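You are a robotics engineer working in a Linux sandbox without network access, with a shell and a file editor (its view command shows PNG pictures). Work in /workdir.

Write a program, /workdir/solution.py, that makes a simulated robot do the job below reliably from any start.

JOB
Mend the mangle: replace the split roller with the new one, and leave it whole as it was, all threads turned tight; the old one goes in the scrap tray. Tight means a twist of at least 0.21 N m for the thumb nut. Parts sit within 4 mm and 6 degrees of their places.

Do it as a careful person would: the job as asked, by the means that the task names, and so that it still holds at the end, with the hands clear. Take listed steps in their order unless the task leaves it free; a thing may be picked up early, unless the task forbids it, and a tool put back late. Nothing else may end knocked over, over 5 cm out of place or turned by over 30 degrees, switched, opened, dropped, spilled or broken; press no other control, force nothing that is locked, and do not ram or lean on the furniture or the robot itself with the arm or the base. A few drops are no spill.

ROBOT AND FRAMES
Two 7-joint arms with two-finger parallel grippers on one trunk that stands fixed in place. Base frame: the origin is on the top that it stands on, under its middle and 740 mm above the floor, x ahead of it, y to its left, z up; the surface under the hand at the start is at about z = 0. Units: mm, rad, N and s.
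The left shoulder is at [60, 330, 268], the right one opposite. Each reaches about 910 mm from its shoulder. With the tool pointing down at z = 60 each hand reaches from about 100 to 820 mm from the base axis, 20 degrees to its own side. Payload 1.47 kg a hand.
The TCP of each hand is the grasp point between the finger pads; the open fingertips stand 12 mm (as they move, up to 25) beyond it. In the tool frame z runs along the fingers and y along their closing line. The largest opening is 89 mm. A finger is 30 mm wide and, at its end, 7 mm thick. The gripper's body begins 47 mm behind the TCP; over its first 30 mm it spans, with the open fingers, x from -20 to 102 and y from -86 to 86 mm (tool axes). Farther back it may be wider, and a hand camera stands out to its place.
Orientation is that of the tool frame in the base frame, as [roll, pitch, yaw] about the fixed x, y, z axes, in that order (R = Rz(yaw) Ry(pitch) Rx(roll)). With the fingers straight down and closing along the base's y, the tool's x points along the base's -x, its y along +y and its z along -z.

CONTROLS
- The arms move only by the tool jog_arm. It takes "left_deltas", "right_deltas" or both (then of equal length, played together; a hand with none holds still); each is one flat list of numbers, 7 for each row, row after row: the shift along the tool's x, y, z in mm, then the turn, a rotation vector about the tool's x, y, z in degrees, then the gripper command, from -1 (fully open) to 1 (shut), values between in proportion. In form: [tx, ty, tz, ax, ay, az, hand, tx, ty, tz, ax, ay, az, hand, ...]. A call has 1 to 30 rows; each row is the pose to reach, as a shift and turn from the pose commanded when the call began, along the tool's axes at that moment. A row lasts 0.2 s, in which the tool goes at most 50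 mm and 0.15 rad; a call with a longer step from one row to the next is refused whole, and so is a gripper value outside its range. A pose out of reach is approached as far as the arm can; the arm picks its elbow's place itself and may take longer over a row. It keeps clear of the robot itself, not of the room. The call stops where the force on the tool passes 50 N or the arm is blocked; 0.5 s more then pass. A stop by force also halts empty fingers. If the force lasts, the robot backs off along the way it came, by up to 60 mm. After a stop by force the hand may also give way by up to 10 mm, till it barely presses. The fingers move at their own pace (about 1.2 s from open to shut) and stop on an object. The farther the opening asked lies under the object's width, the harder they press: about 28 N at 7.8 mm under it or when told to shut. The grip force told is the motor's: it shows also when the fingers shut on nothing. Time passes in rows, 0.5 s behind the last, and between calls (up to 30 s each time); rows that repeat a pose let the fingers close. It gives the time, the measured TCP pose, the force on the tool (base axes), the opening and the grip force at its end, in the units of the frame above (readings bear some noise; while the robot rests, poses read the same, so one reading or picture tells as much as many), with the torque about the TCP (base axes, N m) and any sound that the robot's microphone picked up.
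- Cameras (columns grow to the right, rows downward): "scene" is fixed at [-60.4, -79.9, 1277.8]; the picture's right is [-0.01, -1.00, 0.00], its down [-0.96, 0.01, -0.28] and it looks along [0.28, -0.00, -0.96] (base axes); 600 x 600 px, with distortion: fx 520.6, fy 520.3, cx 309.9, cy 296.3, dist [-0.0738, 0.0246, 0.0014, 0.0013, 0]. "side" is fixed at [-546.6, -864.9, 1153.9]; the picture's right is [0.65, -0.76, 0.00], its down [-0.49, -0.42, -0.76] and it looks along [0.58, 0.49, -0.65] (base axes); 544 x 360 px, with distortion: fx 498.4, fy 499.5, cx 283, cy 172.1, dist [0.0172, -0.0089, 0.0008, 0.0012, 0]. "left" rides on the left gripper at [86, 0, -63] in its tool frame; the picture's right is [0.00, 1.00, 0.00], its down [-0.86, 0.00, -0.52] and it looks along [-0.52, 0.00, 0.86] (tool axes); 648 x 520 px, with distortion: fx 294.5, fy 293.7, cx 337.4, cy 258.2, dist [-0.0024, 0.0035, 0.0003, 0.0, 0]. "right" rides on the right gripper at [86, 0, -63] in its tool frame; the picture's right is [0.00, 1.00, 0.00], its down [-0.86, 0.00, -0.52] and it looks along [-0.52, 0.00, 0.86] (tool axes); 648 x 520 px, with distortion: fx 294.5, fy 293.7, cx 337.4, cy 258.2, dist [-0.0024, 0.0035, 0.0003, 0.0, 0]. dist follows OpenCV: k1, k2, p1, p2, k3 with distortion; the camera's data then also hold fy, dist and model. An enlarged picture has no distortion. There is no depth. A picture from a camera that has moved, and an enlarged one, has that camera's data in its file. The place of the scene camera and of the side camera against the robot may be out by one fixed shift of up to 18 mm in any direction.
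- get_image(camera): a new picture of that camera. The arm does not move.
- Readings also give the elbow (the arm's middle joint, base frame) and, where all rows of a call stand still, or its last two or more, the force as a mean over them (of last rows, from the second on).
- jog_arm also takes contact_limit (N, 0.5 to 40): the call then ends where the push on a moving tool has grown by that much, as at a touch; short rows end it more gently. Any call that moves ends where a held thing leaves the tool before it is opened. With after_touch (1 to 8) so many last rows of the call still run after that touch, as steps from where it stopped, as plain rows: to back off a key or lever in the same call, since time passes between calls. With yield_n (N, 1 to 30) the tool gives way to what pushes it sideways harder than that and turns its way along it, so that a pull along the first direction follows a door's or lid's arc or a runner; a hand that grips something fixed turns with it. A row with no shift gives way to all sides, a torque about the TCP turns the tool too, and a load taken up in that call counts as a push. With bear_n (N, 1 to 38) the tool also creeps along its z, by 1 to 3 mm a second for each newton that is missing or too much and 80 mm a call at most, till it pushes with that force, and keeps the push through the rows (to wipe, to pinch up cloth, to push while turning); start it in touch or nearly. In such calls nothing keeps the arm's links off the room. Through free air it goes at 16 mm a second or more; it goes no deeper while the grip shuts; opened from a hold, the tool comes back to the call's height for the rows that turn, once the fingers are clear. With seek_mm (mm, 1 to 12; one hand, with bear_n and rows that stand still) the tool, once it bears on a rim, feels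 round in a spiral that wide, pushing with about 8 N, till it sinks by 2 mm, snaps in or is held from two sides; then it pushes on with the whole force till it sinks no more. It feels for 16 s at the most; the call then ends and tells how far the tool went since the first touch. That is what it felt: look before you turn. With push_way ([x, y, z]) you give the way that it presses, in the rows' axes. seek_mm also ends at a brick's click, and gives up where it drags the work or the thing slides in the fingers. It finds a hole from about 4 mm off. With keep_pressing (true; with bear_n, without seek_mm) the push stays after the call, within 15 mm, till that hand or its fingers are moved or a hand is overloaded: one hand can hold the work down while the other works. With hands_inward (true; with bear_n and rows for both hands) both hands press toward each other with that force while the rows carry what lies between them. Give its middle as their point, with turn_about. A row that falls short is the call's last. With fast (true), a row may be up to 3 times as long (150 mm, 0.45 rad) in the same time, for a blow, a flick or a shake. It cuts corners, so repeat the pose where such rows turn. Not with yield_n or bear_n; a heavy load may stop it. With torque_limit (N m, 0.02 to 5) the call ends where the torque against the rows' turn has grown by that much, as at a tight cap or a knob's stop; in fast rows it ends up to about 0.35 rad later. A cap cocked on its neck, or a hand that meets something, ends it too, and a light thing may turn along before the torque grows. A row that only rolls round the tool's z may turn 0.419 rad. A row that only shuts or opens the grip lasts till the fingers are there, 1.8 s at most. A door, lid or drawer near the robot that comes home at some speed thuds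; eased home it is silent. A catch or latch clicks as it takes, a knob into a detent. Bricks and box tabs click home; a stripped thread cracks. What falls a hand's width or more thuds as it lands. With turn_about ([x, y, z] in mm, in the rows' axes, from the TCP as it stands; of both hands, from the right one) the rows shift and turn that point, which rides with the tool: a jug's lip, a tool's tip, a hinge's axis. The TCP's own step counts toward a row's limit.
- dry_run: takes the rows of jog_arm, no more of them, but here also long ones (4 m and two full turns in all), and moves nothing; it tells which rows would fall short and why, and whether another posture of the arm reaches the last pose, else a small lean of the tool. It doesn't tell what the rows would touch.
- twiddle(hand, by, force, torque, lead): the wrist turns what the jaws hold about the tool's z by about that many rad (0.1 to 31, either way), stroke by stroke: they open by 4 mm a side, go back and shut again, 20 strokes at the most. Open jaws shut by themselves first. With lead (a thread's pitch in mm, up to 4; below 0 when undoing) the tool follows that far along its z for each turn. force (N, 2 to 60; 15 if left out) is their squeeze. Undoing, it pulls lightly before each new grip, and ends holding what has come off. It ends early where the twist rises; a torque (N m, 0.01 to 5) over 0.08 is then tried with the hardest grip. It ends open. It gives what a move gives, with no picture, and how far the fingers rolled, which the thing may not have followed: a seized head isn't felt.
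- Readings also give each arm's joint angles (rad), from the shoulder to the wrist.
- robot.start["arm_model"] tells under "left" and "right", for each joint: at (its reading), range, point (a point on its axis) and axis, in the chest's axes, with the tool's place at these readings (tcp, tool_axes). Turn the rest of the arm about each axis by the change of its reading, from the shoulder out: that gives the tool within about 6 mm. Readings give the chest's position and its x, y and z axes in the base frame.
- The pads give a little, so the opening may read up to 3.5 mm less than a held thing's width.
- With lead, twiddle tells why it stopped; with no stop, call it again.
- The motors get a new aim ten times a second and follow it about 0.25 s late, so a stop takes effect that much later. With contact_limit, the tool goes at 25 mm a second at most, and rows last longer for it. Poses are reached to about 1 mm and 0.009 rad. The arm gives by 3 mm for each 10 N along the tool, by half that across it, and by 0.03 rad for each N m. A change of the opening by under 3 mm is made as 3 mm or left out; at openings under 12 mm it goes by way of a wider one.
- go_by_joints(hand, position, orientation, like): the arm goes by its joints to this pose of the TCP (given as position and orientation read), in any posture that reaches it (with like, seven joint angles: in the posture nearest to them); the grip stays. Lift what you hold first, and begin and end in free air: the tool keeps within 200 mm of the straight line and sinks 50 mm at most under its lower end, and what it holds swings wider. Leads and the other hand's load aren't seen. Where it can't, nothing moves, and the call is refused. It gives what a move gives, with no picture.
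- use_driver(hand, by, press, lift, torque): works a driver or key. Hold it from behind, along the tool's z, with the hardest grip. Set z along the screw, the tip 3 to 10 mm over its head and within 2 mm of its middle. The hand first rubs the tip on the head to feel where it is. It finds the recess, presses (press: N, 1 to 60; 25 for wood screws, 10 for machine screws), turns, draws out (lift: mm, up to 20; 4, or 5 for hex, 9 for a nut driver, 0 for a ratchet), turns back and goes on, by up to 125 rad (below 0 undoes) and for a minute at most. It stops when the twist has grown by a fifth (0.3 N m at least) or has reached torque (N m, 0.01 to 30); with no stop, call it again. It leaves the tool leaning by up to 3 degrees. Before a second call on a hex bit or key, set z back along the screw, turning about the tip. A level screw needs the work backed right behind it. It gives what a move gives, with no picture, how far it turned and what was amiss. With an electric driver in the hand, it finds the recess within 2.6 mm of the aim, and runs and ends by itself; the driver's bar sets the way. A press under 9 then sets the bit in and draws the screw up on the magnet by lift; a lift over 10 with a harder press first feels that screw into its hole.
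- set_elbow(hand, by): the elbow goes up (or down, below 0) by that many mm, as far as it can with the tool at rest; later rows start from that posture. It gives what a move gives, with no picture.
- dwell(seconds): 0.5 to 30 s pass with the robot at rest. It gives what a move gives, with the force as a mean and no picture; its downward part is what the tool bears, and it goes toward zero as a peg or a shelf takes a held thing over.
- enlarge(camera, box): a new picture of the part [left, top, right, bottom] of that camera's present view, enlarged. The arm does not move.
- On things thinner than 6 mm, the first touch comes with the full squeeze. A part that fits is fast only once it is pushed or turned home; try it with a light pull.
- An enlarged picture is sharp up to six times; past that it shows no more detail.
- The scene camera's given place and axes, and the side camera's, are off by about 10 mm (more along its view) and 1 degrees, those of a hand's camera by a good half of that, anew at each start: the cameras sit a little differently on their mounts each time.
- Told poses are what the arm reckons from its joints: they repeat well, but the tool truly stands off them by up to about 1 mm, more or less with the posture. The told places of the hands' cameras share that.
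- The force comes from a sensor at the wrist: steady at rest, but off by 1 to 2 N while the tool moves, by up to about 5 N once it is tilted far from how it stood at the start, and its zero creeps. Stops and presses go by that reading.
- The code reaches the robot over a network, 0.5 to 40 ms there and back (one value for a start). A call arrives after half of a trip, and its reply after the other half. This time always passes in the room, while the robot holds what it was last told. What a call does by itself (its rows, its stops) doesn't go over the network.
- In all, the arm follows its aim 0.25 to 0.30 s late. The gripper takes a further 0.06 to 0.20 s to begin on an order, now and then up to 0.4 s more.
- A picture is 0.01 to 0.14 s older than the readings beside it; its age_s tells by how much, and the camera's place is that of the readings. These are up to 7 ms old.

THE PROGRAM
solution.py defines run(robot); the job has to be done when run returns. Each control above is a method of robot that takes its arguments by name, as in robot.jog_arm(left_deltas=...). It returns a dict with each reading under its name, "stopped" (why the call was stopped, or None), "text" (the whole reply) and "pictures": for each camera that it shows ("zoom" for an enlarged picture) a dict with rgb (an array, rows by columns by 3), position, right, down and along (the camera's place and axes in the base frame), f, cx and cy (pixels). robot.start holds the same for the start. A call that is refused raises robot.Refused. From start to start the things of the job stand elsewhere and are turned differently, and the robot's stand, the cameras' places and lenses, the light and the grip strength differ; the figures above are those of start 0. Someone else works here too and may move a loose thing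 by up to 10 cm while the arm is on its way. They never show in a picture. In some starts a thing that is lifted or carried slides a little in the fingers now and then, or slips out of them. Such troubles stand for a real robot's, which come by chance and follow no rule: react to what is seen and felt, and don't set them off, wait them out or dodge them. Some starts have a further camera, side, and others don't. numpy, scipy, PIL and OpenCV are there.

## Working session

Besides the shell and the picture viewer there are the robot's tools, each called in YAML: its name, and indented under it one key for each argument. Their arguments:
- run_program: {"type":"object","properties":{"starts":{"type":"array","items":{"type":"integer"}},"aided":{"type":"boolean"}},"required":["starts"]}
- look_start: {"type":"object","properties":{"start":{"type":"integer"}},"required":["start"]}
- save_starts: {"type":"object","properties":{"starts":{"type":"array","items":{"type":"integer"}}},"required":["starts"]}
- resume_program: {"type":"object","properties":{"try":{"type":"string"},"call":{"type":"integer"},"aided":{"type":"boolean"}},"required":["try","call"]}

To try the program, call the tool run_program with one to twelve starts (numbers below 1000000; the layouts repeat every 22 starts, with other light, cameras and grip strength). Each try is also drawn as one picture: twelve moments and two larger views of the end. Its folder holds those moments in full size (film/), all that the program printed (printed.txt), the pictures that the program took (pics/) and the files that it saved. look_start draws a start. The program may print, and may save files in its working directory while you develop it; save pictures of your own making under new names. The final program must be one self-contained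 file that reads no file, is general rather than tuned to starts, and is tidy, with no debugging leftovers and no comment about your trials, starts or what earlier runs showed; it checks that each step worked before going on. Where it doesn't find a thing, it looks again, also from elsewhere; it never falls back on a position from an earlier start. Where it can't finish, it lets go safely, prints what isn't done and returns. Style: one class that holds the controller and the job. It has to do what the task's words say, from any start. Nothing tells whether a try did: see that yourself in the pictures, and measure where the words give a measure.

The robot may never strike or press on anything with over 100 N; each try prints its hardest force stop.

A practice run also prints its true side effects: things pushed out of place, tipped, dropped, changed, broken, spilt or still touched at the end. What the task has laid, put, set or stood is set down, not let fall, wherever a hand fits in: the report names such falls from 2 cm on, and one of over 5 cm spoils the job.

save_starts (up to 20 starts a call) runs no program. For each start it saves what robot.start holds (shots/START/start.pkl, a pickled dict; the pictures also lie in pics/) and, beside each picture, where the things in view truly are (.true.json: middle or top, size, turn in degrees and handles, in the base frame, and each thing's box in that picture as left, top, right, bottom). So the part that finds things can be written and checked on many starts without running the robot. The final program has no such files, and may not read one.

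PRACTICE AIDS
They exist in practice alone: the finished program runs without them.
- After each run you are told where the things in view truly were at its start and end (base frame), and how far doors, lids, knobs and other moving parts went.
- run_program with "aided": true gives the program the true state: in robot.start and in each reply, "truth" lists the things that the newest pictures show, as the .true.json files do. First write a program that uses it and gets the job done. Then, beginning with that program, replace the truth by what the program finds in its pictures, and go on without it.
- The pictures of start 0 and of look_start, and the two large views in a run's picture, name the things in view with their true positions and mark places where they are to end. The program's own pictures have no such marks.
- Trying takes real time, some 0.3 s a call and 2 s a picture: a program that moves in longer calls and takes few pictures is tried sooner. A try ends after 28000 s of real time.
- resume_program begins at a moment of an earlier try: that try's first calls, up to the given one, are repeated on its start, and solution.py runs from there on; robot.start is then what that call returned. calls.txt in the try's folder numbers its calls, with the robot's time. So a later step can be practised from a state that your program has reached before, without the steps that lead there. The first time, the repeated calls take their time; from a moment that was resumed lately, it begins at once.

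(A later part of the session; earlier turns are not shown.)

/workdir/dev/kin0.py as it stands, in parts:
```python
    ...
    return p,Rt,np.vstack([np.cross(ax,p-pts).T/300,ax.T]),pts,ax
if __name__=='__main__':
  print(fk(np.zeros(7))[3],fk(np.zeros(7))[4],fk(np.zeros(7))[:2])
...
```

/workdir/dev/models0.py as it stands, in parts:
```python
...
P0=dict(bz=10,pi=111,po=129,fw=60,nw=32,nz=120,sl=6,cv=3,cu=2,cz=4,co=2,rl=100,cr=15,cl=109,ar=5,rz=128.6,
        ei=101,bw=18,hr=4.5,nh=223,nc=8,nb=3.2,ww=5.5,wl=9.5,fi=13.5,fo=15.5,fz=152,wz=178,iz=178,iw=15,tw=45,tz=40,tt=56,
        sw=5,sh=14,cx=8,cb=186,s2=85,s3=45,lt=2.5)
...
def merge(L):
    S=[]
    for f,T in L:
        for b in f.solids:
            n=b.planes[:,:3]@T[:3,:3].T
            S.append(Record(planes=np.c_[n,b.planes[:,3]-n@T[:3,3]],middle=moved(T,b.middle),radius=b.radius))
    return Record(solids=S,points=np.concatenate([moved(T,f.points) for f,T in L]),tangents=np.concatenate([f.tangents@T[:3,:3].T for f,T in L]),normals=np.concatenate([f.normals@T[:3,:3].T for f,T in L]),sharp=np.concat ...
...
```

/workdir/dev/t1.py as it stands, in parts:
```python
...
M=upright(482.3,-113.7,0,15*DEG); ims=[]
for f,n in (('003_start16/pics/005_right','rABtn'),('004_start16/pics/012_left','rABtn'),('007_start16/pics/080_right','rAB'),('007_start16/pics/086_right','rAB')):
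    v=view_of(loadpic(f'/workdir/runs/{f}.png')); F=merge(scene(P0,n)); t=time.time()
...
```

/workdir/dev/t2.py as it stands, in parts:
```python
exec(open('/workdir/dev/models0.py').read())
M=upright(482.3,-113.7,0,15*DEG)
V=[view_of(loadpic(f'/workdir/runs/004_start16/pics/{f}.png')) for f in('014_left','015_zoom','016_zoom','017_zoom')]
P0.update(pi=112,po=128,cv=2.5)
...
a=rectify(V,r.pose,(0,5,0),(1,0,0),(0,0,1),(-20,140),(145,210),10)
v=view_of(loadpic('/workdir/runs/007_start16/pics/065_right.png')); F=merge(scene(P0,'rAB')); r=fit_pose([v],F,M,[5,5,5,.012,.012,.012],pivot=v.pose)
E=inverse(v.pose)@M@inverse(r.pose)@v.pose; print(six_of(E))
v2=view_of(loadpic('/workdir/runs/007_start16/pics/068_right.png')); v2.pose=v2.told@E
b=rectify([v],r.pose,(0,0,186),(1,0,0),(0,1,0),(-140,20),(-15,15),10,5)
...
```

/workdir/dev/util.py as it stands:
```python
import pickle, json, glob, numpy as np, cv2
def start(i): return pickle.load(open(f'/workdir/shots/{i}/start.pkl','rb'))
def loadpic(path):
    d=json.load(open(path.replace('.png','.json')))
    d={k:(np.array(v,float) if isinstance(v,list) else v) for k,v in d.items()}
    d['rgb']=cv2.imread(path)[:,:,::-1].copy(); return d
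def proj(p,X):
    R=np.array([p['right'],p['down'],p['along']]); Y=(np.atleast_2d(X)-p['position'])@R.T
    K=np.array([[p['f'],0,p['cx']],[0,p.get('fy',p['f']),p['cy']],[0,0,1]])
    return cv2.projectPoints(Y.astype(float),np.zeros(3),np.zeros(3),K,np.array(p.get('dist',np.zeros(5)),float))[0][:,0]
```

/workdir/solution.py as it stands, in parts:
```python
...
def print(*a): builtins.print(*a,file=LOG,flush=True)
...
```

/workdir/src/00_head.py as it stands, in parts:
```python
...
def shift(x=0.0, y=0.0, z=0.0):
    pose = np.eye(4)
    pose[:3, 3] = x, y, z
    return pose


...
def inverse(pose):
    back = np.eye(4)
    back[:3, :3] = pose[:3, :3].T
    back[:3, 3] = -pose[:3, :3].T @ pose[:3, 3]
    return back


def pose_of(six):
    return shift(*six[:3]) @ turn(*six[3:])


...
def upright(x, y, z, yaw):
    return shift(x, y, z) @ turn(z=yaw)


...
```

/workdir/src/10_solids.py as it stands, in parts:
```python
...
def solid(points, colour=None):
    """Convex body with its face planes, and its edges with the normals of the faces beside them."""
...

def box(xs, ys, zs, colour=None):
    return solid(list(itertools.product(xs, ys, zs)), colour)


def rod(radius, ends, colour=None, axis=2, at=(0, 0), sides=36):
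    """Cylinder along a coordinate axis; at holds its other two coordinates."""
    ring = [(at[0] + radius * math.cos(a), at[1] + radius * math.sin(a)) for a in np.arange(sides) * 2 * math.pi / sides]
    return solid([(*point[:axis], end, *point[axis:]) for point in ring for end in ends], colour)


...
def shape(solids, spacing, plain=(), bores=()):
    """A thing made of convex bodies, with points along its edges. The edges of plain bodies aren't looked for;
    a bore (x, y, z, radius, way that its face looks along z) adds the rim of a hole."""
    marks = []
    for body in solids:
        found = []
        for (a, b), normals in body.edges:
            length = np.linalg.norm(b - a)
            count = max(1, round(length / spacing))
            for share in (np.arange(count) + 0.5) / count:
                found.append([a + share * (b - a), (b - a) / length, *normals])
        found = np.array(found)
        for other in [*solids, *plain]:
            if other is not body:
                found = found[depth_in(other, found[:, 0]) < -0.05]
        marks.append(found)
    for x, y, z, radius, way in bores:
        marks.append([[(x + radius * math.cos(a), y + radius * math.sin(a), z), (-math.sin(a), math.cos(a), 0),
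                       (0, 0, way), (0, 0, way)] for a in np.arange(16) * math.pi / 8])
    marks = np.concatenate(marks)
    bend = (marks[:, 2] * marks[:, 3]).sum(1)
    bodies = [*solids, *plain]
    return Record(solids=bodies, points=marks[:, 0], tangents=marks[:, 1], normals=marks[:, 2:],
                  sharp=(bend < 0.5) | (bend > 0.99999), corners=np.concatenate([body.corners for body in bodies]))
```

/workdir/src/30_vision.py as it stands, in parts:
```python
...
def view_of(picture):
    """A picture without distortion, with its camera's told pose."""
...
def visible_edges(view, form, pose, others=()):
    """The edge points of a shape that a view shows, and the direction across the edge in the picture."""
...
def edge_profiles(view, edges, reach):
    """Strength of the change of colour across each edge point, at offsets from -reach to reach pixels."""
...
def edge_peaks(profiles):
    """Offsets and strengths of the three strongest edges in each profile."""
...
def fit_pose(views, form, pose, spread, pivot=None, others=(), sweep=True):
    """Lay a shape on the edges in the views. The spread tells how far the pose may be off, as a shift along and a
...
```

View /workdir/pics/m.png

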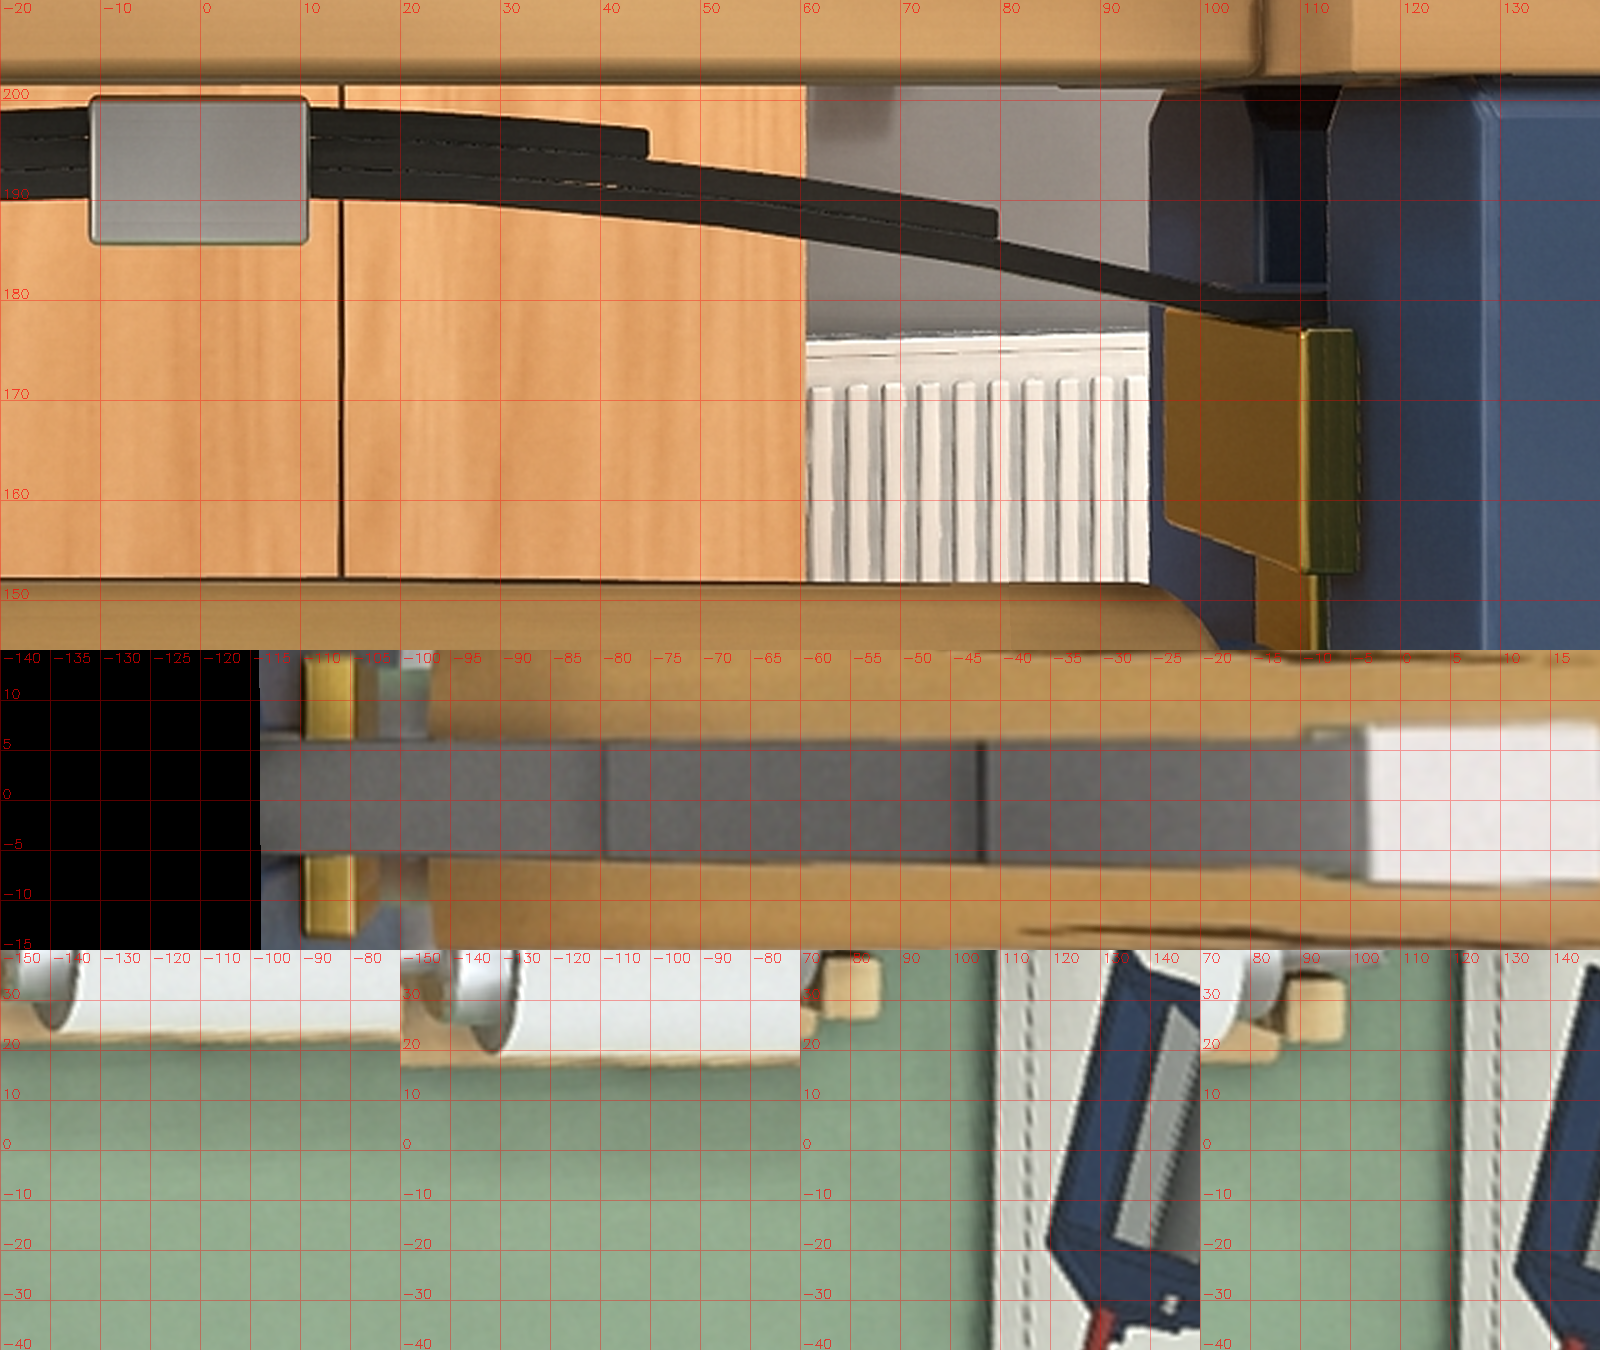

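```bash
cd /workdir; python3 - <<'E'
s=open('src/10_solids.py').read()
s=s.replace('''def box(xs, ys, zs, colour=None):
    return solid(list(itertools.product(xs, ys, zs)), colour)
''','''def box(xs, ys, zs, colour=None, ease=0.0):
    """Box between two values of each coordinate, its edges rounded with the radius ease."""
    corners = np.array(list(itertools.product(xs, ys, zs)), float)
    if ease:
        outward = np.sign(corners - corners.mean(0))
        bulges = np.r_[np.eye(3), (1 - np.eye(3)) / math.sqrt(2)]
        corners = ((corners - ease * outward)[:, None] + ease * outward[:, None] * bulges).reshape(-1, 3)
    return solid(corners, colour)
''')
s=s.replace("            count = max(1, round(length / spacing))\n","            count = round(length / spacing + 0.3)\n")
open('src/10_solids.py','w').write(s)
E
cat > dev/fitdims.py <<'E'
exec(open('/workdir/dev/models0.py').read())
import pickle, functools
P0.update(pi=112,po=128,cv=2.5,cu=1.5,cz=3.5,co=2,be=2.5,me=1.5,fi=14.5,fo=14.5,fz=153,ke=0.5,tw=42,tz=42,sw=5.5,sr=3,nr=15,ow=15,cb=185.7,ct=200.6,cx=11,arch=12.3,sx=105)
def frame(p):
    p=Record(**p); S=[box((-140,140),(-70,70),(0,p.bz),ease=p.be)]
    for e in (1,-1):
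        xs=(e*p.pi,e*p.po); m=p.nw+(p.fw-p.nw)*(p.nz-79)/(p.nz-p.bz)
        S.append(solid([(x,s*y,z) for x in xs for s in(1,-1) for y,z in((p.fw,p.bz),(m,79))]))
        for s in (1,-1):
            S.append(solid([(x,s*y,z) for x in xs for y,z in((p.sl,79),(m,79),(p.nw,p.nz),(p.sl,p.nz))]))
            S.append(solid([(x,s*y,z) for x in xs for y in(p.sl,p.nw) for z in(p.nz,202-p.cz)]+[(x,s*y,202) for x in(e*(p.pi+p.cu),e*(p.po-p.cu)) for y in(p.sl+p.cv,p.nw-p.co)]))
        S.append(rod(p.sr,(202,234),at=(120*e,20*e),sides=16))
    S.append(solid([(x,y,z) for x in(-p.pi,p.pi) for y,z in((-p.tw,p.tz),(p.tw,p.tz),(0,p.tt))]))
    S.append(rod(22,(-p.rl,p.rl),axis=0,at=(0,85)))
    return shape(S,4)
def bar(p):
    p=Record(**p); return shape([box((-p.ei-3,p.ei+3),(-p.bw,p.bw),(0,16),ease=p.me)]+[box((e*p.ei,e*139),(-33,33),(0,16)) for e in(1,-1)],3,bores=[(120*e,20*e,16,p.hr,1) for e in(1,-1)])
def nut(p):
    p=Record(**p); return shape([rod(p.nr,(p.nh-218,17)),rod(p.nc,(0,p.nh-218))],2,bores=[(0,0,17,p.nb,1)])
def block(p):
    p=Record(**p); return shape([box((-p.wl,p.wl),(-p.ww,p.ww),(0,p.wz-134),ease=p.ke),box((-p.fi,-p.wl),(-p.iw,p.iw),(p.fz-134,p.iz-134),ease=p.ke),box((p.wl,p.fo),(-p.ow,p.ow),(p.fz-134,52),ease=p.ke)],1.5)
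def spring(p):
    p=Record(**p); under=lambda x: p.arch*max(0,1-(x/p.sx)**2)
    st=[-128,-p.sx,-80,-62,-45,-28,-11,11,28,45,62,80,p.sx,128]
    S=[solid([(x,y,under(x)+z) for x in(a,b) for y in(-p.sw,p.sw) for z in(0,3+3*(abs(a+b)<160)+3*(abs(a+b)<90))]) for a,b in zip(st,st[1:]) if a+b]
    return shape(S+[box((-p.cx,p.cx),(-7.5,7.5),(p.cb-178,p.ct-178),ease=0.5)],2.5)
def fingers(w):
    tip=-30+math.sqrt(55**2-(w/2-9)**2); S=[]
    for s in(1,-1):
        S+=[box((-16.5,16.5),(s*(w/2-0.7),s*(w/2+8.5)),(tip-30,tip+1)),box((-17,17),(s*(w/2-0.7),s*(w/2+15)),(tip-62,tip-20)),box((-20,20),(s*(w/2-4),s*(w/2+30)),(tip-85,tip-48))]
    return shape(S,2)
MOUNT=np.eye(4); MOUNT[:3,:3]=Rotation.from_matrix(np.array([[0,1,0],[-0.856,0,-0.517],[-0.517,0,0.856]]).T).as_matrix(); MOUNT[:3,3]=86,0,-63
M=upright(482.3,-113.7,0,15*DEG)
L=[('003',['005_right'],'rABstn',89),('003',['007_right'],'rABstn',89),('003',['010_right'],'rABstn',89),('003',['018_left'],'rABstn',89),('004',['012_left'],'rABstn',89),('004',['014_left','015_zoom','016_zoom','017_zoom'],'rABstn',89),('004',['024_right','025_zoom'],'rABstn',89),
('005',['003_right'],'rABstn',53),('005',['006_right'],'rABstn',53),('007',['065_right'],'rABs',40),('007',['068_right'],'rABs',15),('007',['080_right','081_zoom'],'rAB',50),('007',['083_right','084_zoom'],'rAB',50),('007',['086_right'],'rAB',50),('007',['089_right'],'rAB',50),('008',['125_right'],'r',70),
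('008',['102_right','103_zoom'],'b',50),('008',['105_right','106_zoom'],'b',50),('008',['108_right','109_zoom'],'b',50),('007',['077_right'],'S',40),('007',['062_right'],'T',60)]
FN=dict(frame=frame,bar=bar,nut=nut,block=block,spring=spring,roller=roller)
def items(sh,p,n):
    if n in 'bST': return [(sh[{'b':'block','S':'spring','T':'bar'}[n]],np.eye(4))]
    L=[(sh['frame'],np.eye(4))]
    if 'r' in n: L.append((sh['roller'],shift(z=p['rz'])))
    if 'A' in n: L+=[(sh['block'],shift(120,0,134)),(sh['block'],upright(-120,0,134,math.pi))]
    if 's' in n: L.append((sh['spring'],shift(z=178)))
    if 't' in n: L+=[(sh['bar'],shift(z=202))]+[(sh['nut'],shift(120*e,20*e,218)) for e in(1,-1)]
    return L
ER={'right':pose_of([4.3,-4.2,8.7,-.004,-.002,-.0115]),'left':pose_of([1.1,.1,-6.8,.005,0,-.009])}
G=[]
for run,fs,n,w in L:
    V=[view_of(loadpic(f'/workdir/runs/{run}_start16/pics/{f}.png')) for f in fs]; h=fs[0].split('_')[1]
    for v in V: v.pose=v.told@ER[h]; v.covers=[(fingers(w),v.told@inverse(MOUNT))]
    T={'b':upright(369,30,0,-90*DEG),'S':upright(559,80,0,0),'T':upright(561,-369,0,0)}.get(n,M)
    G.append(Record(V=V,n=n,T=T,h=h,w=w,name=fs[0]))
def score(sh,p,key):
    s=0
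    for g in G:
        it=items(sh,p,g.n)
        for i,(f,T) in enumerate(it):
            if f is not sh[key]: continue
            for v in g.V:
                e=visible_edges(v,f,g.T@T,[(a,g.T@b) for a,b in it[:i]+it[i+1:]])
                if not len(e.index): continue
                o,st=edge_peaks(edge_profiles(v,e,5)); gr=max(1,(v.lens[0,0]/300)**.7)
                s+=((np.clip((st-2)/8,0,1)*np.exp(-.5*(o/gr/.7)**2)).max(1)-.4)@np.where(e.outline,1,.4)
    return s
K=dict(frame=dict(bz=1,pi=.3,po=.3,fw=1,nw=.4,nz=3,sl=.3,cv=.4,cu=.4,cz=.5,co=.5,be=.6,tw=1.5,tz=2,sr=.15),roller=dict(rl=.5,cr=.5,cl=.5,ar=.3),bar=dict(ei=.3,bw=.2,hr=.25,me=.5),nut=dict(nh=.3,nc=.5,nb=.2,nr=.1),block=dict(ww=.15,wl=.15,fi=.15,fo=.15,fz=.4,wz=.25,iz=.25,iw=.2,ow=.15,ke=.15),spring=dict(sw=.12,arch=.2,sx=1.5,cx=.2,cb=.2,ct=.2))
if __name__=='__main__':
  p=dict(P0)
  for rnd in range(3):
    sh={k:f(p) for k,f in FN.items()}
    for g in G:
        r=fit_pose(g.V,merge(items(sh,p,g.n)),g.T,[1.5,1.5,1.5,.004,.004,.004] if len(g.n)>1 or g.n=='r' else [1.5,1.5,.7,.003,.003,.02],sweep=rnd==0); g.T=r.pose; g.share=r.share
    print([round(g.share,2) for g in G])
    for key,ks in K.items():
        for k,st in ks.items():
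            c=[p[k]+st*d/(1+rnd*.5) for d in(0,-2,-1,1,2) if p[k]+st*d>0.05]; sc=[]
            for x in c:
                q=dict(p); q[k]=x; sc.append(score({**sh,key:FN[key](q)},q,key))
            p[k]=c[int(np.argmax(sc))]; sh[key]=FN[key](p)
    print({k:round(p[k],2) for ks in K.values() for k in ks},flush=True)
  pickle.dump((p,[g.T for g in G]),open('/workdir/dev/dims.pkl','wb'))
E
time python3 dev/fitdims.py
```

```text
[np.float64(0.77), np.float64(0.81), np.float64(0.87), np.float64(0.76), np.float64(0.78), np.float64(0.83), np.float64(0.76), np.float64(0.73), np.float64(0.66), np.float64(0.72), np.float64(0.71), np.float64(0.74), np.float64(0.75), np.float64(0.79), np.float64(0.78), np.float64(0.73), np.float64(0.78), np.float64(0.86), np.float64(0.92), np.float64(0.73), np.float64(0.95)]
{'bz': 12.0, 'pi': 111.7, 'po': 128.0, 'fw': 59.0, 'nw': 32.8, 'nz': 114.0, 'sl': 6.6, 'cv': 2.1, 'cu': 1.1, 'cz': 3.0, 'co': 3.0, 'be': 2.5, 'tw': 42.0, 'tz': 38.0, 'sr': 2.85, 'rl': 100.0, 'cr': 16.0, 'cl': 109.5, 'ar': 5.6, 'ei': 101.0, 'bw': 18.0, 'hr': 4.0, 'me': 1.5, 'nh': 223.0, 'nc': 8.0, 'nb': 2.8, 'nr': 14.9, 'ww': 5.8, 'wl': 9.35, 'fi': 14.35, 'fo': 14.5, 'fz': 153.8, 'wz': 177.5, 'iz': 177.75, 'iw': 15.0, 'ow': 15.0, 'ke': 0.5, 'sw': 5.74, 'arch': 12.5, 'sx': 103.5, 'cx': 11.0, 'cb': 185.5, 'ct': 200.6}
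[np.float64(0.81), np.float64(0.88), np.float64(0.9), np.float64(0.78), np.float64(0.8), np.float64(0.89), np.float64(0.78), np.float64(0.81), np.float64(0.79), np.float64(0.89), np.float64(0.87), np.float64(0.85), np.float64(0.8), np.float64(0.79), np.float64(0.8), np.float64(0.85), np.float64(0.82), np.float64(0.88), np.float64(0.97), np.float64(0.81), np.float64(0.94)]
{'bz': 12.0, 'pi': 111.9, 'po': 128.0, 'fw': 59.67, 'nw': 33.33, 'nz': 110.0, 'sl': 7.0, 'cv': 1.83, 'cu': 0.57, 'cz': 3.0, 'co': 3.67, 'be': 2.5, 'tw': 42.0, 'tz': 38.0, 'sr': 2.85, 'rl': 99.67, 'cr': 16.0, 'cl': 109.5, 'ar': 6.0, 'ei': 101.0, 'bw': 18.0, 'hr': 3.67, 'me': 1.5, 'nh': 223.0, 'nc': 8.0, 'nb': 2.8, 'nr': 14.83, 'ww': 5.8, 'wl': 9.15, 'fi': 14.45, 'fo': 14.6, 'fz': 154.07, 'wz': 177.67, 'iz': 177.92, 'iw': 15.0, 'ow': 14.9, 'ke': 0.5, 'sw': 5.9, 'arch': 12.5, 'sx': 103.5, 'cx': 11.0, 'cb': 185.5, 'ct': 200.47}
[np.float64(0.83), np.float64(0.88), np.float64(0.9), np.float64(0.8), np.float64(0.83), np.float64(0.9), np.float64(0.8), np.float64(0.83), np.float64(0.82), np.float64(0.89), np.float64(0.94), np.float64(0.88), np.float64(0.83), np.float64(0.77), np.float64(0.8), np.float64(0.89), np.float64(0.83), np.float64(0.92), np.float64(0.97), np.float64(0.84), np.float64(0.94)]
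{'bz': 12.0, 'pi': 112.05, 'po': 127.85, 'fw': 59.67, 'nw': 33.53, 'nz': 110.0, 'sl': 7.0, 'cv': 1.83, 'cu': 0.37, 'cz': 3.0, 'co': 3.67, 'be': 2.5, 'tw': 42.0, 'tz': 39.0, 'sr': 2.93, 'rl': 99.67, 'cr': 15.75, 'cl': 109.5, 'ar': 6.15, 'ei': 101.15, 'bw': 18.0, 'hr': 3.54, 'me': 1.75, 'nh': 223.0, 'nc': 8.25, 'nb': 2.7, 'nr': 14.83, 'ww': 5.8, 'wl': 9.08, 'fi': 14.38, 'fo': 14.67, 'fz': 154.07, 'wz': 177.79, 'iz': 177.92, 'iw': 14.9, 'ow': 14.9, 'ke': 0.5, 'sw': 5.9, 'arch': 12.5, 'sx': 104.25, 'cx': 11.0, 'cb': 185.4, 'ct': 200.47}
real	0m56.924s
user	0m58.196s
sys	0m0.287s
```

```bash
cd /workdir; ls; ls src dev runs shots | head -120; wc -l src/*.py dev/*.py
```

```text
dev
pics
runs
shots
solution.py
src
start0
summ.py
dev:
base.py
dims.pkl
fitdims.py
kin0.py
models0.py
mont.py
reach.py
t1.py
t2.py
util.py

runs:
003_start16
004_start16
005_start16
006_start16
007_start16
008_start16
009_start0
009_start1
009_start2
009_start7
010_start12
010_start16

shots:
0
1
10
11
12
13
14
15
16
17
18
19
2
20
21
22
23
3
4
5
6
7
8
9

src:
00_head.py
10_solids.py
30_vision.py
   86 src/00_head.py
   65 src/10_solids.py
  163 src/30_vision.py
   51 dev/base.py
   80 dev/fitdims.py
   21 dev/kin0.py
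   62 dev/models0.py
    9 dev/mont.py
   15 dev/reach.py
    8 dev/t1.py
   15 dev/t2.py
   10 dev/util.py
  585 total
```

```bash
cd /workdir; cat src/00_head.py src/10_solids.py src/30_vision.py
```

```text
"""Mend the mangle: strip it from the top, change the split roller, build it up again.

Lengths are in mm and angles in rad. Poses are 4 x 4 matrices in the robot's base frame. Parts are found
by fitting their shapes to the edges in the hand cameras' pictures; the arms' ways are tried on a model
of the robot and the table before they are driven.
"""
import itertools
import math
from types import SimpleNamespace as Record

import cv2
import numpy as np
from scipy.optimize import least_squares
from scipy.spatial import ConvexHull
from scipy.spatial.transform import Rotation

DEG = math.pi / 180
HANDS = ("left", "right")
UP = np.array([0.0, 0.0, 1.0])


# ---------------------------------------------------------------------------------------------- poses

def shift(x=0.0, y=0.0, z=0.0):
    pose = np.eye(4)
    pose[:3, 3] = x, y, z
    return pose


def turn(x=0.0, y=0.0, z=0.0):
    """Pose of a rotation vector."""
    pose = np.eye(4)
    pose[:3, :3] = cv2.Rodrigues(np.array([x, y, z], float))[0]
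    return pose


def inverse(pose):
    back = np.eye(4)
    back[:3, :3] = pose[:3, :3].T
    back[:3, 3] = -pose[:3, :3].T @ pose[:3, 3]
    return back


def pose_of(six):
    return shift(*six[:3]) @ turn(*six[3:])


def six_of(pose):
    return np.concatenate([pose[:3, 3], Rotation.from_matrix(pose[:3, :3]).as_rotvec()])


def moved(pose, points):
    return np.asarray(points, float) @ pose[:3, :3].T + pose[:3, 3]


def raised(pose, by):
    return shift(z=by) @ pose


def heading(pose):
    return math.atan2(pose[1, 0], pose[0, 0])


def wrapped(angle):
    return (angle + math.pi) % (2 * math.pi) - math.pi


def upright(x, y, z, yaw):
    return shift(x, y, z) @ turn(z=yaw)


def hanging(x, y, z, yaw):
    """Tool pose with the fingers straight down and the camera's side towards the heading yaw."""
    return upright(x, y, z, yaw) @ turn(x=math.pi)


def gap(a, b):
    """Distance and angle between two poses."""
    six = six_of(inverse(a) @ b)
    return np.linalg.norm(six[:3]), np.linalg.norm(six[3:])


def between(a, b, share):
    return a @ pose_of(six_of(inverse(a) @ b) * share)


# --------------------------------------------------------------------------------------------- shapes

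def solid(points, colour=None):
    """Convex body with its face planes, and its edges with the normals of the faces beside them."""
    points = np.asarray(points, float)
    hull = ConvexHull(points)
    edges = []
    for face, neighbours in enumerate(hull.neighbors):
        for corner, other in enumerate(neighbours):
            normals = hull.equations[[face, other], :3]
            if face < other and normals[0] @ normals[1] < 0.99999:
                edges.append((points[np.delete(hull.simplices[face], corner)], normals))
    corners = points[hull.vertices]
    middle = (corners.min(0) + corners.max(0)) / 2
    return Record(corners=corners, planes=np.unique(hull.equations.round(6), axis=0), edges=edges, middle=middle,
                  radius=np.linalg.norm(corners - middle, axis=1).max(), colour=colour)


def box(xs, ys, zs, colour=None, ease=0.0):
    """Box between two values of each coordinate, its edges rounded with the radius ease."""
    corners = np.array(list(itertools.product(xs, ys, zs)), float)
    if ease:
        outward = np.sign(corners - corners.mean(0))
        bulges = np.r_[np.eye(3), (1 - np.eye(3)) / math.sqrt(2)]
        corners = ((corners - ease * outward)[:, None] + ease * outward[:, None] * bulges).reshape(-1, 3)
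    return solid(corners, colour)


def rod(radius, ends, colour=None, axis=2, at=(0, 0), sides=36):
    """Cylinder along a coordinate axis; at holds its other two coordinates."""
    ring = [(at[0] + radius * math.cos(a), at[1] + radius * math.sin(a)) for a in np.arange(sides) * 2 * math.pi / sides]
    return solid([(*point[:axis], end, *point[axis:]) for point in ring for end in ends], colour)


def depth_in(body, points):
    """How far points lie inside a convex body; below 0 outside."""
    return -(points @ body.planes[:, :3].T + body.planes[:, 3]).max(1)


def shape(solids, spacing, plain=(), bores=()):
    """A thing made of convex bodies, with points along its edges. The edges of plain bodies aren't looked for;
    a bore (x, y, z, radius, way that its face looks along z) adds the rim of a hole."""
    marks = []
    for body in solids:
        found = []
        for (a, b), normals in body.edges:
            length = np.linalg.norm(b - a)
            count = round(length / spacing + 0.3)
            for share in (np.arange(count) + 0.5) / count:
                found.append([a + share * (b - a), (b - a) / length, *normals])
        found = np.array(found)
        for other in [*solids, *plain]:
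            if other is not body:
                found = found[depth_in(other, found[:, 0]) < -0.05]
        marks.append(found)
    for x, y, z, radius, way in bores:
        marks.append([[(x + radius * math.cos(a), y + radius * math.sin(a), z), (-math.sin(a), math.cos(a), 0),
                       (0, 0, way), (0, 0, way)] for a in np.arange(16) * math.pi / 8])
    marks = np.concatenate(marks)
    bend = (marks[:, 2] * marks[:, 3]).sum(1)
    bodies = [*solids, *plain]
    return Record(solids=bodies, points=marks[:, 0], tangents=marks[:, 1], normals=marks[:, 2:],
                  sharp=(bend < 0.5) | (bend > 0.99999), corners=np.concatenate([body.corners for body in bodies]))


# --------------------------------------------------------------------------------------------- vision

def view_of(picture):
    """A picture without distortion, with its camera's told pose."""
    rgb = np.ascontiguousarray(picture["rgb"][:, :, :3], np.uint8)
    lens = np.array([[picture["f"], 0, picture["cx"]], [0, picture.get("fy", picture["f"]), picture["cy"]], [0, 0, 1.0]])
    if np.any(picture.get("dist", 0)):
        maps = cv2.initUndistortRectifyMap(lens, np.array(picture["dist"], float), None, lens, rgb.shape[1::-1], cv2.CV_32F)
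        rgb = cv2.remap(rgb, *maps, cv2.INTER_CUBIC, borderMode=cv2.BORDER_REPLICATE)
    told = shift(*picture["position"])
    told[:3, :3] = Rotation.from_matrix(np.array([picture[axis] for axis in ("right", "down", "along")]).T).as_matrix()
    tone = np.sqrt(cv2.GaussianBlur(rgb.astype(np.float32), (0, 0), 0.7) + 12) * 22
    return Record(rgb=rgb, tone=tone, lens=lens, told=told, pose=told, covers=[], size=np.array(rgb.shape[1::-1]))


def project(view, points):
    """Pixels and depths of points."""
    local = moved(inverse(view.pose), points)
    depth = local[..., 2]
    return local[..., :2] / np.maximum(depth, 1)[..., None] * view.lens[[0, 1], [0, 1]] + view.lens[:2, 2], depth


def in_picture(view, points, border=2):
    pixels, depth = project(view, points)
    return (depth > 20) & (pixels >= border).all(-1) & (pixels <= view.size - 1 - border).all(-1)


def on_plane(view, pixels, z):
    """The points at height z that pixels show."""
    rays = np.c_[(np.atleast_2d(pixels) - view.lens[:2, 2]) / view.lens[[0, 1], [0, 1]], np.ones(len(np.atleast_2d(pixels)))]
    rays = rays @ view.pose[:3, :3].T
    return view.pose[:3, 3] + rays * ((z - view.pose[2, 3]) / np.minimum(rays[:, 2], -1e-3))[:, None]


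def hidden(eye, points, things):
    """Which points are hidden from the eye by things, given as (shape, pose)."""
    covered = np.zeros(len(points), bool)
    for form, pose in things:
        back = inverse(pose)
        start, rays = moved(back, eye), (points - eye) @ back[:3, :3].T
        lengths = np.linalg.norm(rays, axis=1)
        for body in form.solids:
            offset = body.middle - start
            near = np.flatnonzero(~covered & (offset @ offset - (rays @ offset / lengths) ** 2 < body.radius ** 2))
            if len(near):
                speed = rays[near] @ body.planes[:, :3].T
                speed[np.abs(speed) < 1e-9] = 1e-9
                cross = -(body.planes[:, :3] @ start + body.planes[:, 3]) / speed
                enter = np.where(speed < 0, cross, 0).max(1)
                leave = np.minimum(np.where(speed > 0, cross, 1).min(1), 1)
                covered[near[(leave - enter) * lengths[near] > 0.6]] = True
    return covered


def visible_edges(view, form, pose, others=()):
    """The edge points of a shape that a view shows, and the direction across the edge in the picture."""
    eye = moved(inverse(pose), view.pose[:3, 3])
    sight = eye - form.points
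    facing = np.einsum("nij,nj->ni", form.normals, sight / np.linalg.norm(sight, axis=1)[:, None])
    outline = (facing[:, 0] > 0) != (facing[:, 1] > 0)
    index = np.flatnonzero(outline | form.sharp & (facing.min(1) > 0.1))
    points = moved(pose, form.points[index])
    keep = in_picture(view, points, 4)
    index, points = index[keep], points[keep]
    keep = ~hidden(view.pose[:3, 3], points, [(form, pose), *others, *view.covers])
    index, points = index[keep], points[keep]
    pixels = project(view, points)[0]
    along = project(view, points + 0.1 * form.tangents[index] @ pose[:3, :3].T)[0] - pixels
    along /= np.linalg.norm(along, axis=1)[:, None] + 1e-12
    return Record(index=index, points=points, pixels=pixels, along=along, across=along[:, ::-1] * [1, -1],
                  outline=outline[index])


def edge_profiles(view, edges, reach):
    """Strength of the change of colour across each edge point, at offsets from -reach to reach pixels."""
    steps = np.arange(-reach - 1, reach + 2)
    line = edges.pixels[:, None] + edges.across[:, None] * steps[None, :, None]
    colours = sum(cv2.remap(view.tone, (line + edges.along[:, None] * side).astype(np.float32), None, cv2.INTER_LINEAR,
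                            borderMode=cv2.BORDER_REPLICATE) for side in (-2, -1, 0, 1, 2)) / 5
    return np.linalg.norm(colours[:, 2:] - colours[:, :-2], axis=2) / 2


def edge_peaks(profiles):
    """Offsets and strengths of the three strongest edges in each profile."""
    left, middle, right = profiles[:, :-2], profiles[:, 1:-1], profiles[:, 2:]
    peaks = np.where((middle > left) & (middle >= right), middle, 0)
    offsets = np.arange(peaks.shape[1]) - peaks.shape[1] // 2 + 0.5 * (left - right) / np.minimum(left + right - 2 * middle, -1e-6)
    best = np.argsort(-peaks, axis=1)[:, :3]
    return np.take_along_axis(offsets, best, 1), np.take_along_axis(peaks, best, 1)


def edge_slopes(view, edges, pivot):
    """How many pixels each edge point moves across its edge for a small shift and turn in the pivot's axes."""
    local = moved(inverse(view.pose), edges.points)
    focal = view.lens[[0, 1], [0, 1]] * edges.across / local[:, 2:]
    slope = np.c_[focal, -(focal * local[:, :2]).sum(1) / local[:, 2]] @ view.pose[:3, :3].T @ pivot[:3, :3]
    return np.c_[slope, np.cross(moved(inverse(pivot), edges.points), slope)]


def sweep_edges(views, form, pose, pivot, spread, others):
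    """The shift and turn within about the spread that lays most edge points on edges of the pictures."""
    tables = []
    for view in views:
        edges = visible_edges(view, form, pose, others)
        if len(edges.index) >= 8:
            slopes = edge_slopes(view, edges, pivot) * spread
            reach = int(np.clip(2 * np.median(np.linalg.norm(slopes, axis=1)) + 3, 4, 70))
            strength = edge_profiles(view, edges, reach)
            strength = strength / (strength + 0.5 * strength.max(1, keepdims=True) + 6) * (0.5 + edges.outline[:, None])
            every = 1 + len(slopes) // 300
            tables.append((slopes[::every], strength[::every].astype(np.float32), reach))
    random = np.random.default_rng(0)
    best = np.zeros((1, 6))
    for scale, count in ((0.8, 3000), (0.35, 1500), (0.15, 1000), (0.06, 600)) if tables else ():
        tries = np.r_[best, best[random.integers(len(best), size=count)] + random.normal(size=(count, 6)) * scale]
        score = -0.004 * (tries ** 2).sum(1)
        for slopes, strength, reach in tables:
            soft = cv2.GaussianBlur(strength, (0, 1), max(0.5, 0.16 * scale * reach))
            soft -= soft.mean(1, keepdims=True)
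            soft[:, [0, -1]] = 0
            columns = np.clip(np.rint(tries @ slopes.T).astype(int) + reach, 0, 2 * reach)
            score += soft[np.arange(len(slopes)), columns].mean(1) / len(tables)
        best = tries[np.argsort(-score)[:max(1, count // 100)]]
    return best[0] * spread


def fit_pose(views, form, pose, spread, pivot=None, others=(), sweep=True):
    """Lay a shape on the edges in the views. The spread tells how far the pose may be off, as a shift along and a
    turn about the axes of the pivot. Gives the pose, the share of the outline that lies on edges, how many points
    of the outline are in sight, and the information matrix of the fit."""
    pivot = shift(*pose[:3, 3]) if pivot is None else pivot
    spread = np.asarray(spread, float)
    inner = inverse(pivot) @ pose
    six = sweep_edges(views, form, pose, pivot, spread, others) if sweep else np.zeros(6)
    fit = Record(pose=pose, share=0.0, count=0, information=np.eye(6) * 1e-9)
    for width in (3.0, 2.0, 1.2, 0.8, 0.8):
        pose = pivot @ pose_of(six) @ inner
        rows = []
        for view in views:
            edges = visible_edges(view, form, pose, others)
            if len(edges.index):
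                grain = max(1.0, (view.lens[0, 0] / 300) ** 0.7)
                offsets, strengths = edge_peaks(edge_profiles(view, edges, int(2.5 * width * grain) + 2))
                rows.append((edge_slopes(view, edges, pivot @ shift(*six[:3])) / grain, offsets / grain, strengths, edges.outline))
        if not rows:
            return fit
        slopes, offsets, strengths, outline = (np.concatenate(column) for column in zip(*rows))
        trust = np.clip((strengths - 2) / 8, 0, 1) * np.sqrt(strengths / (strengths.max(1, keepdims=True) + 1e-6))
        step = np.zeros(6)
        for _ in range(4):
            weights = trust * np.exp(-0.5 * ((offsets - (slopes @ step)[:, None]) / width) ** 2)
            pick = weights.argmax(1)[:, None]
            miss = np.take_along_axis(offsets, pick, 1)[:, 0]
            weight = np.take_along_axis(weights, pick, 1)[:, 0] * np.where(outline, 1.0, 0.4)
            information = slopes.T @ (slopes * weight[:, None]) * 0.5
            step = np.linalg.solve(information + np.diag(spread ** -2.0), slopes.T @ (weight * miss) * 0.5 - six / spread ** 2)
        six = six_of(shift(*(six + step)[:3]) @ turn(*step[3:]) @ turn(*six[3:]))
        hits = ((np.abs(offsets - (slopes @ step)[:, None]) < 1.0) & (strengths > 4)).any(1)
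        fit = Record(pose=pivot @ pose_of(six) @ inner, share=hits[outline].sum() / max(1, outline.sum()),
                     count=int(outline.sum()), information=information)
    return fit
```

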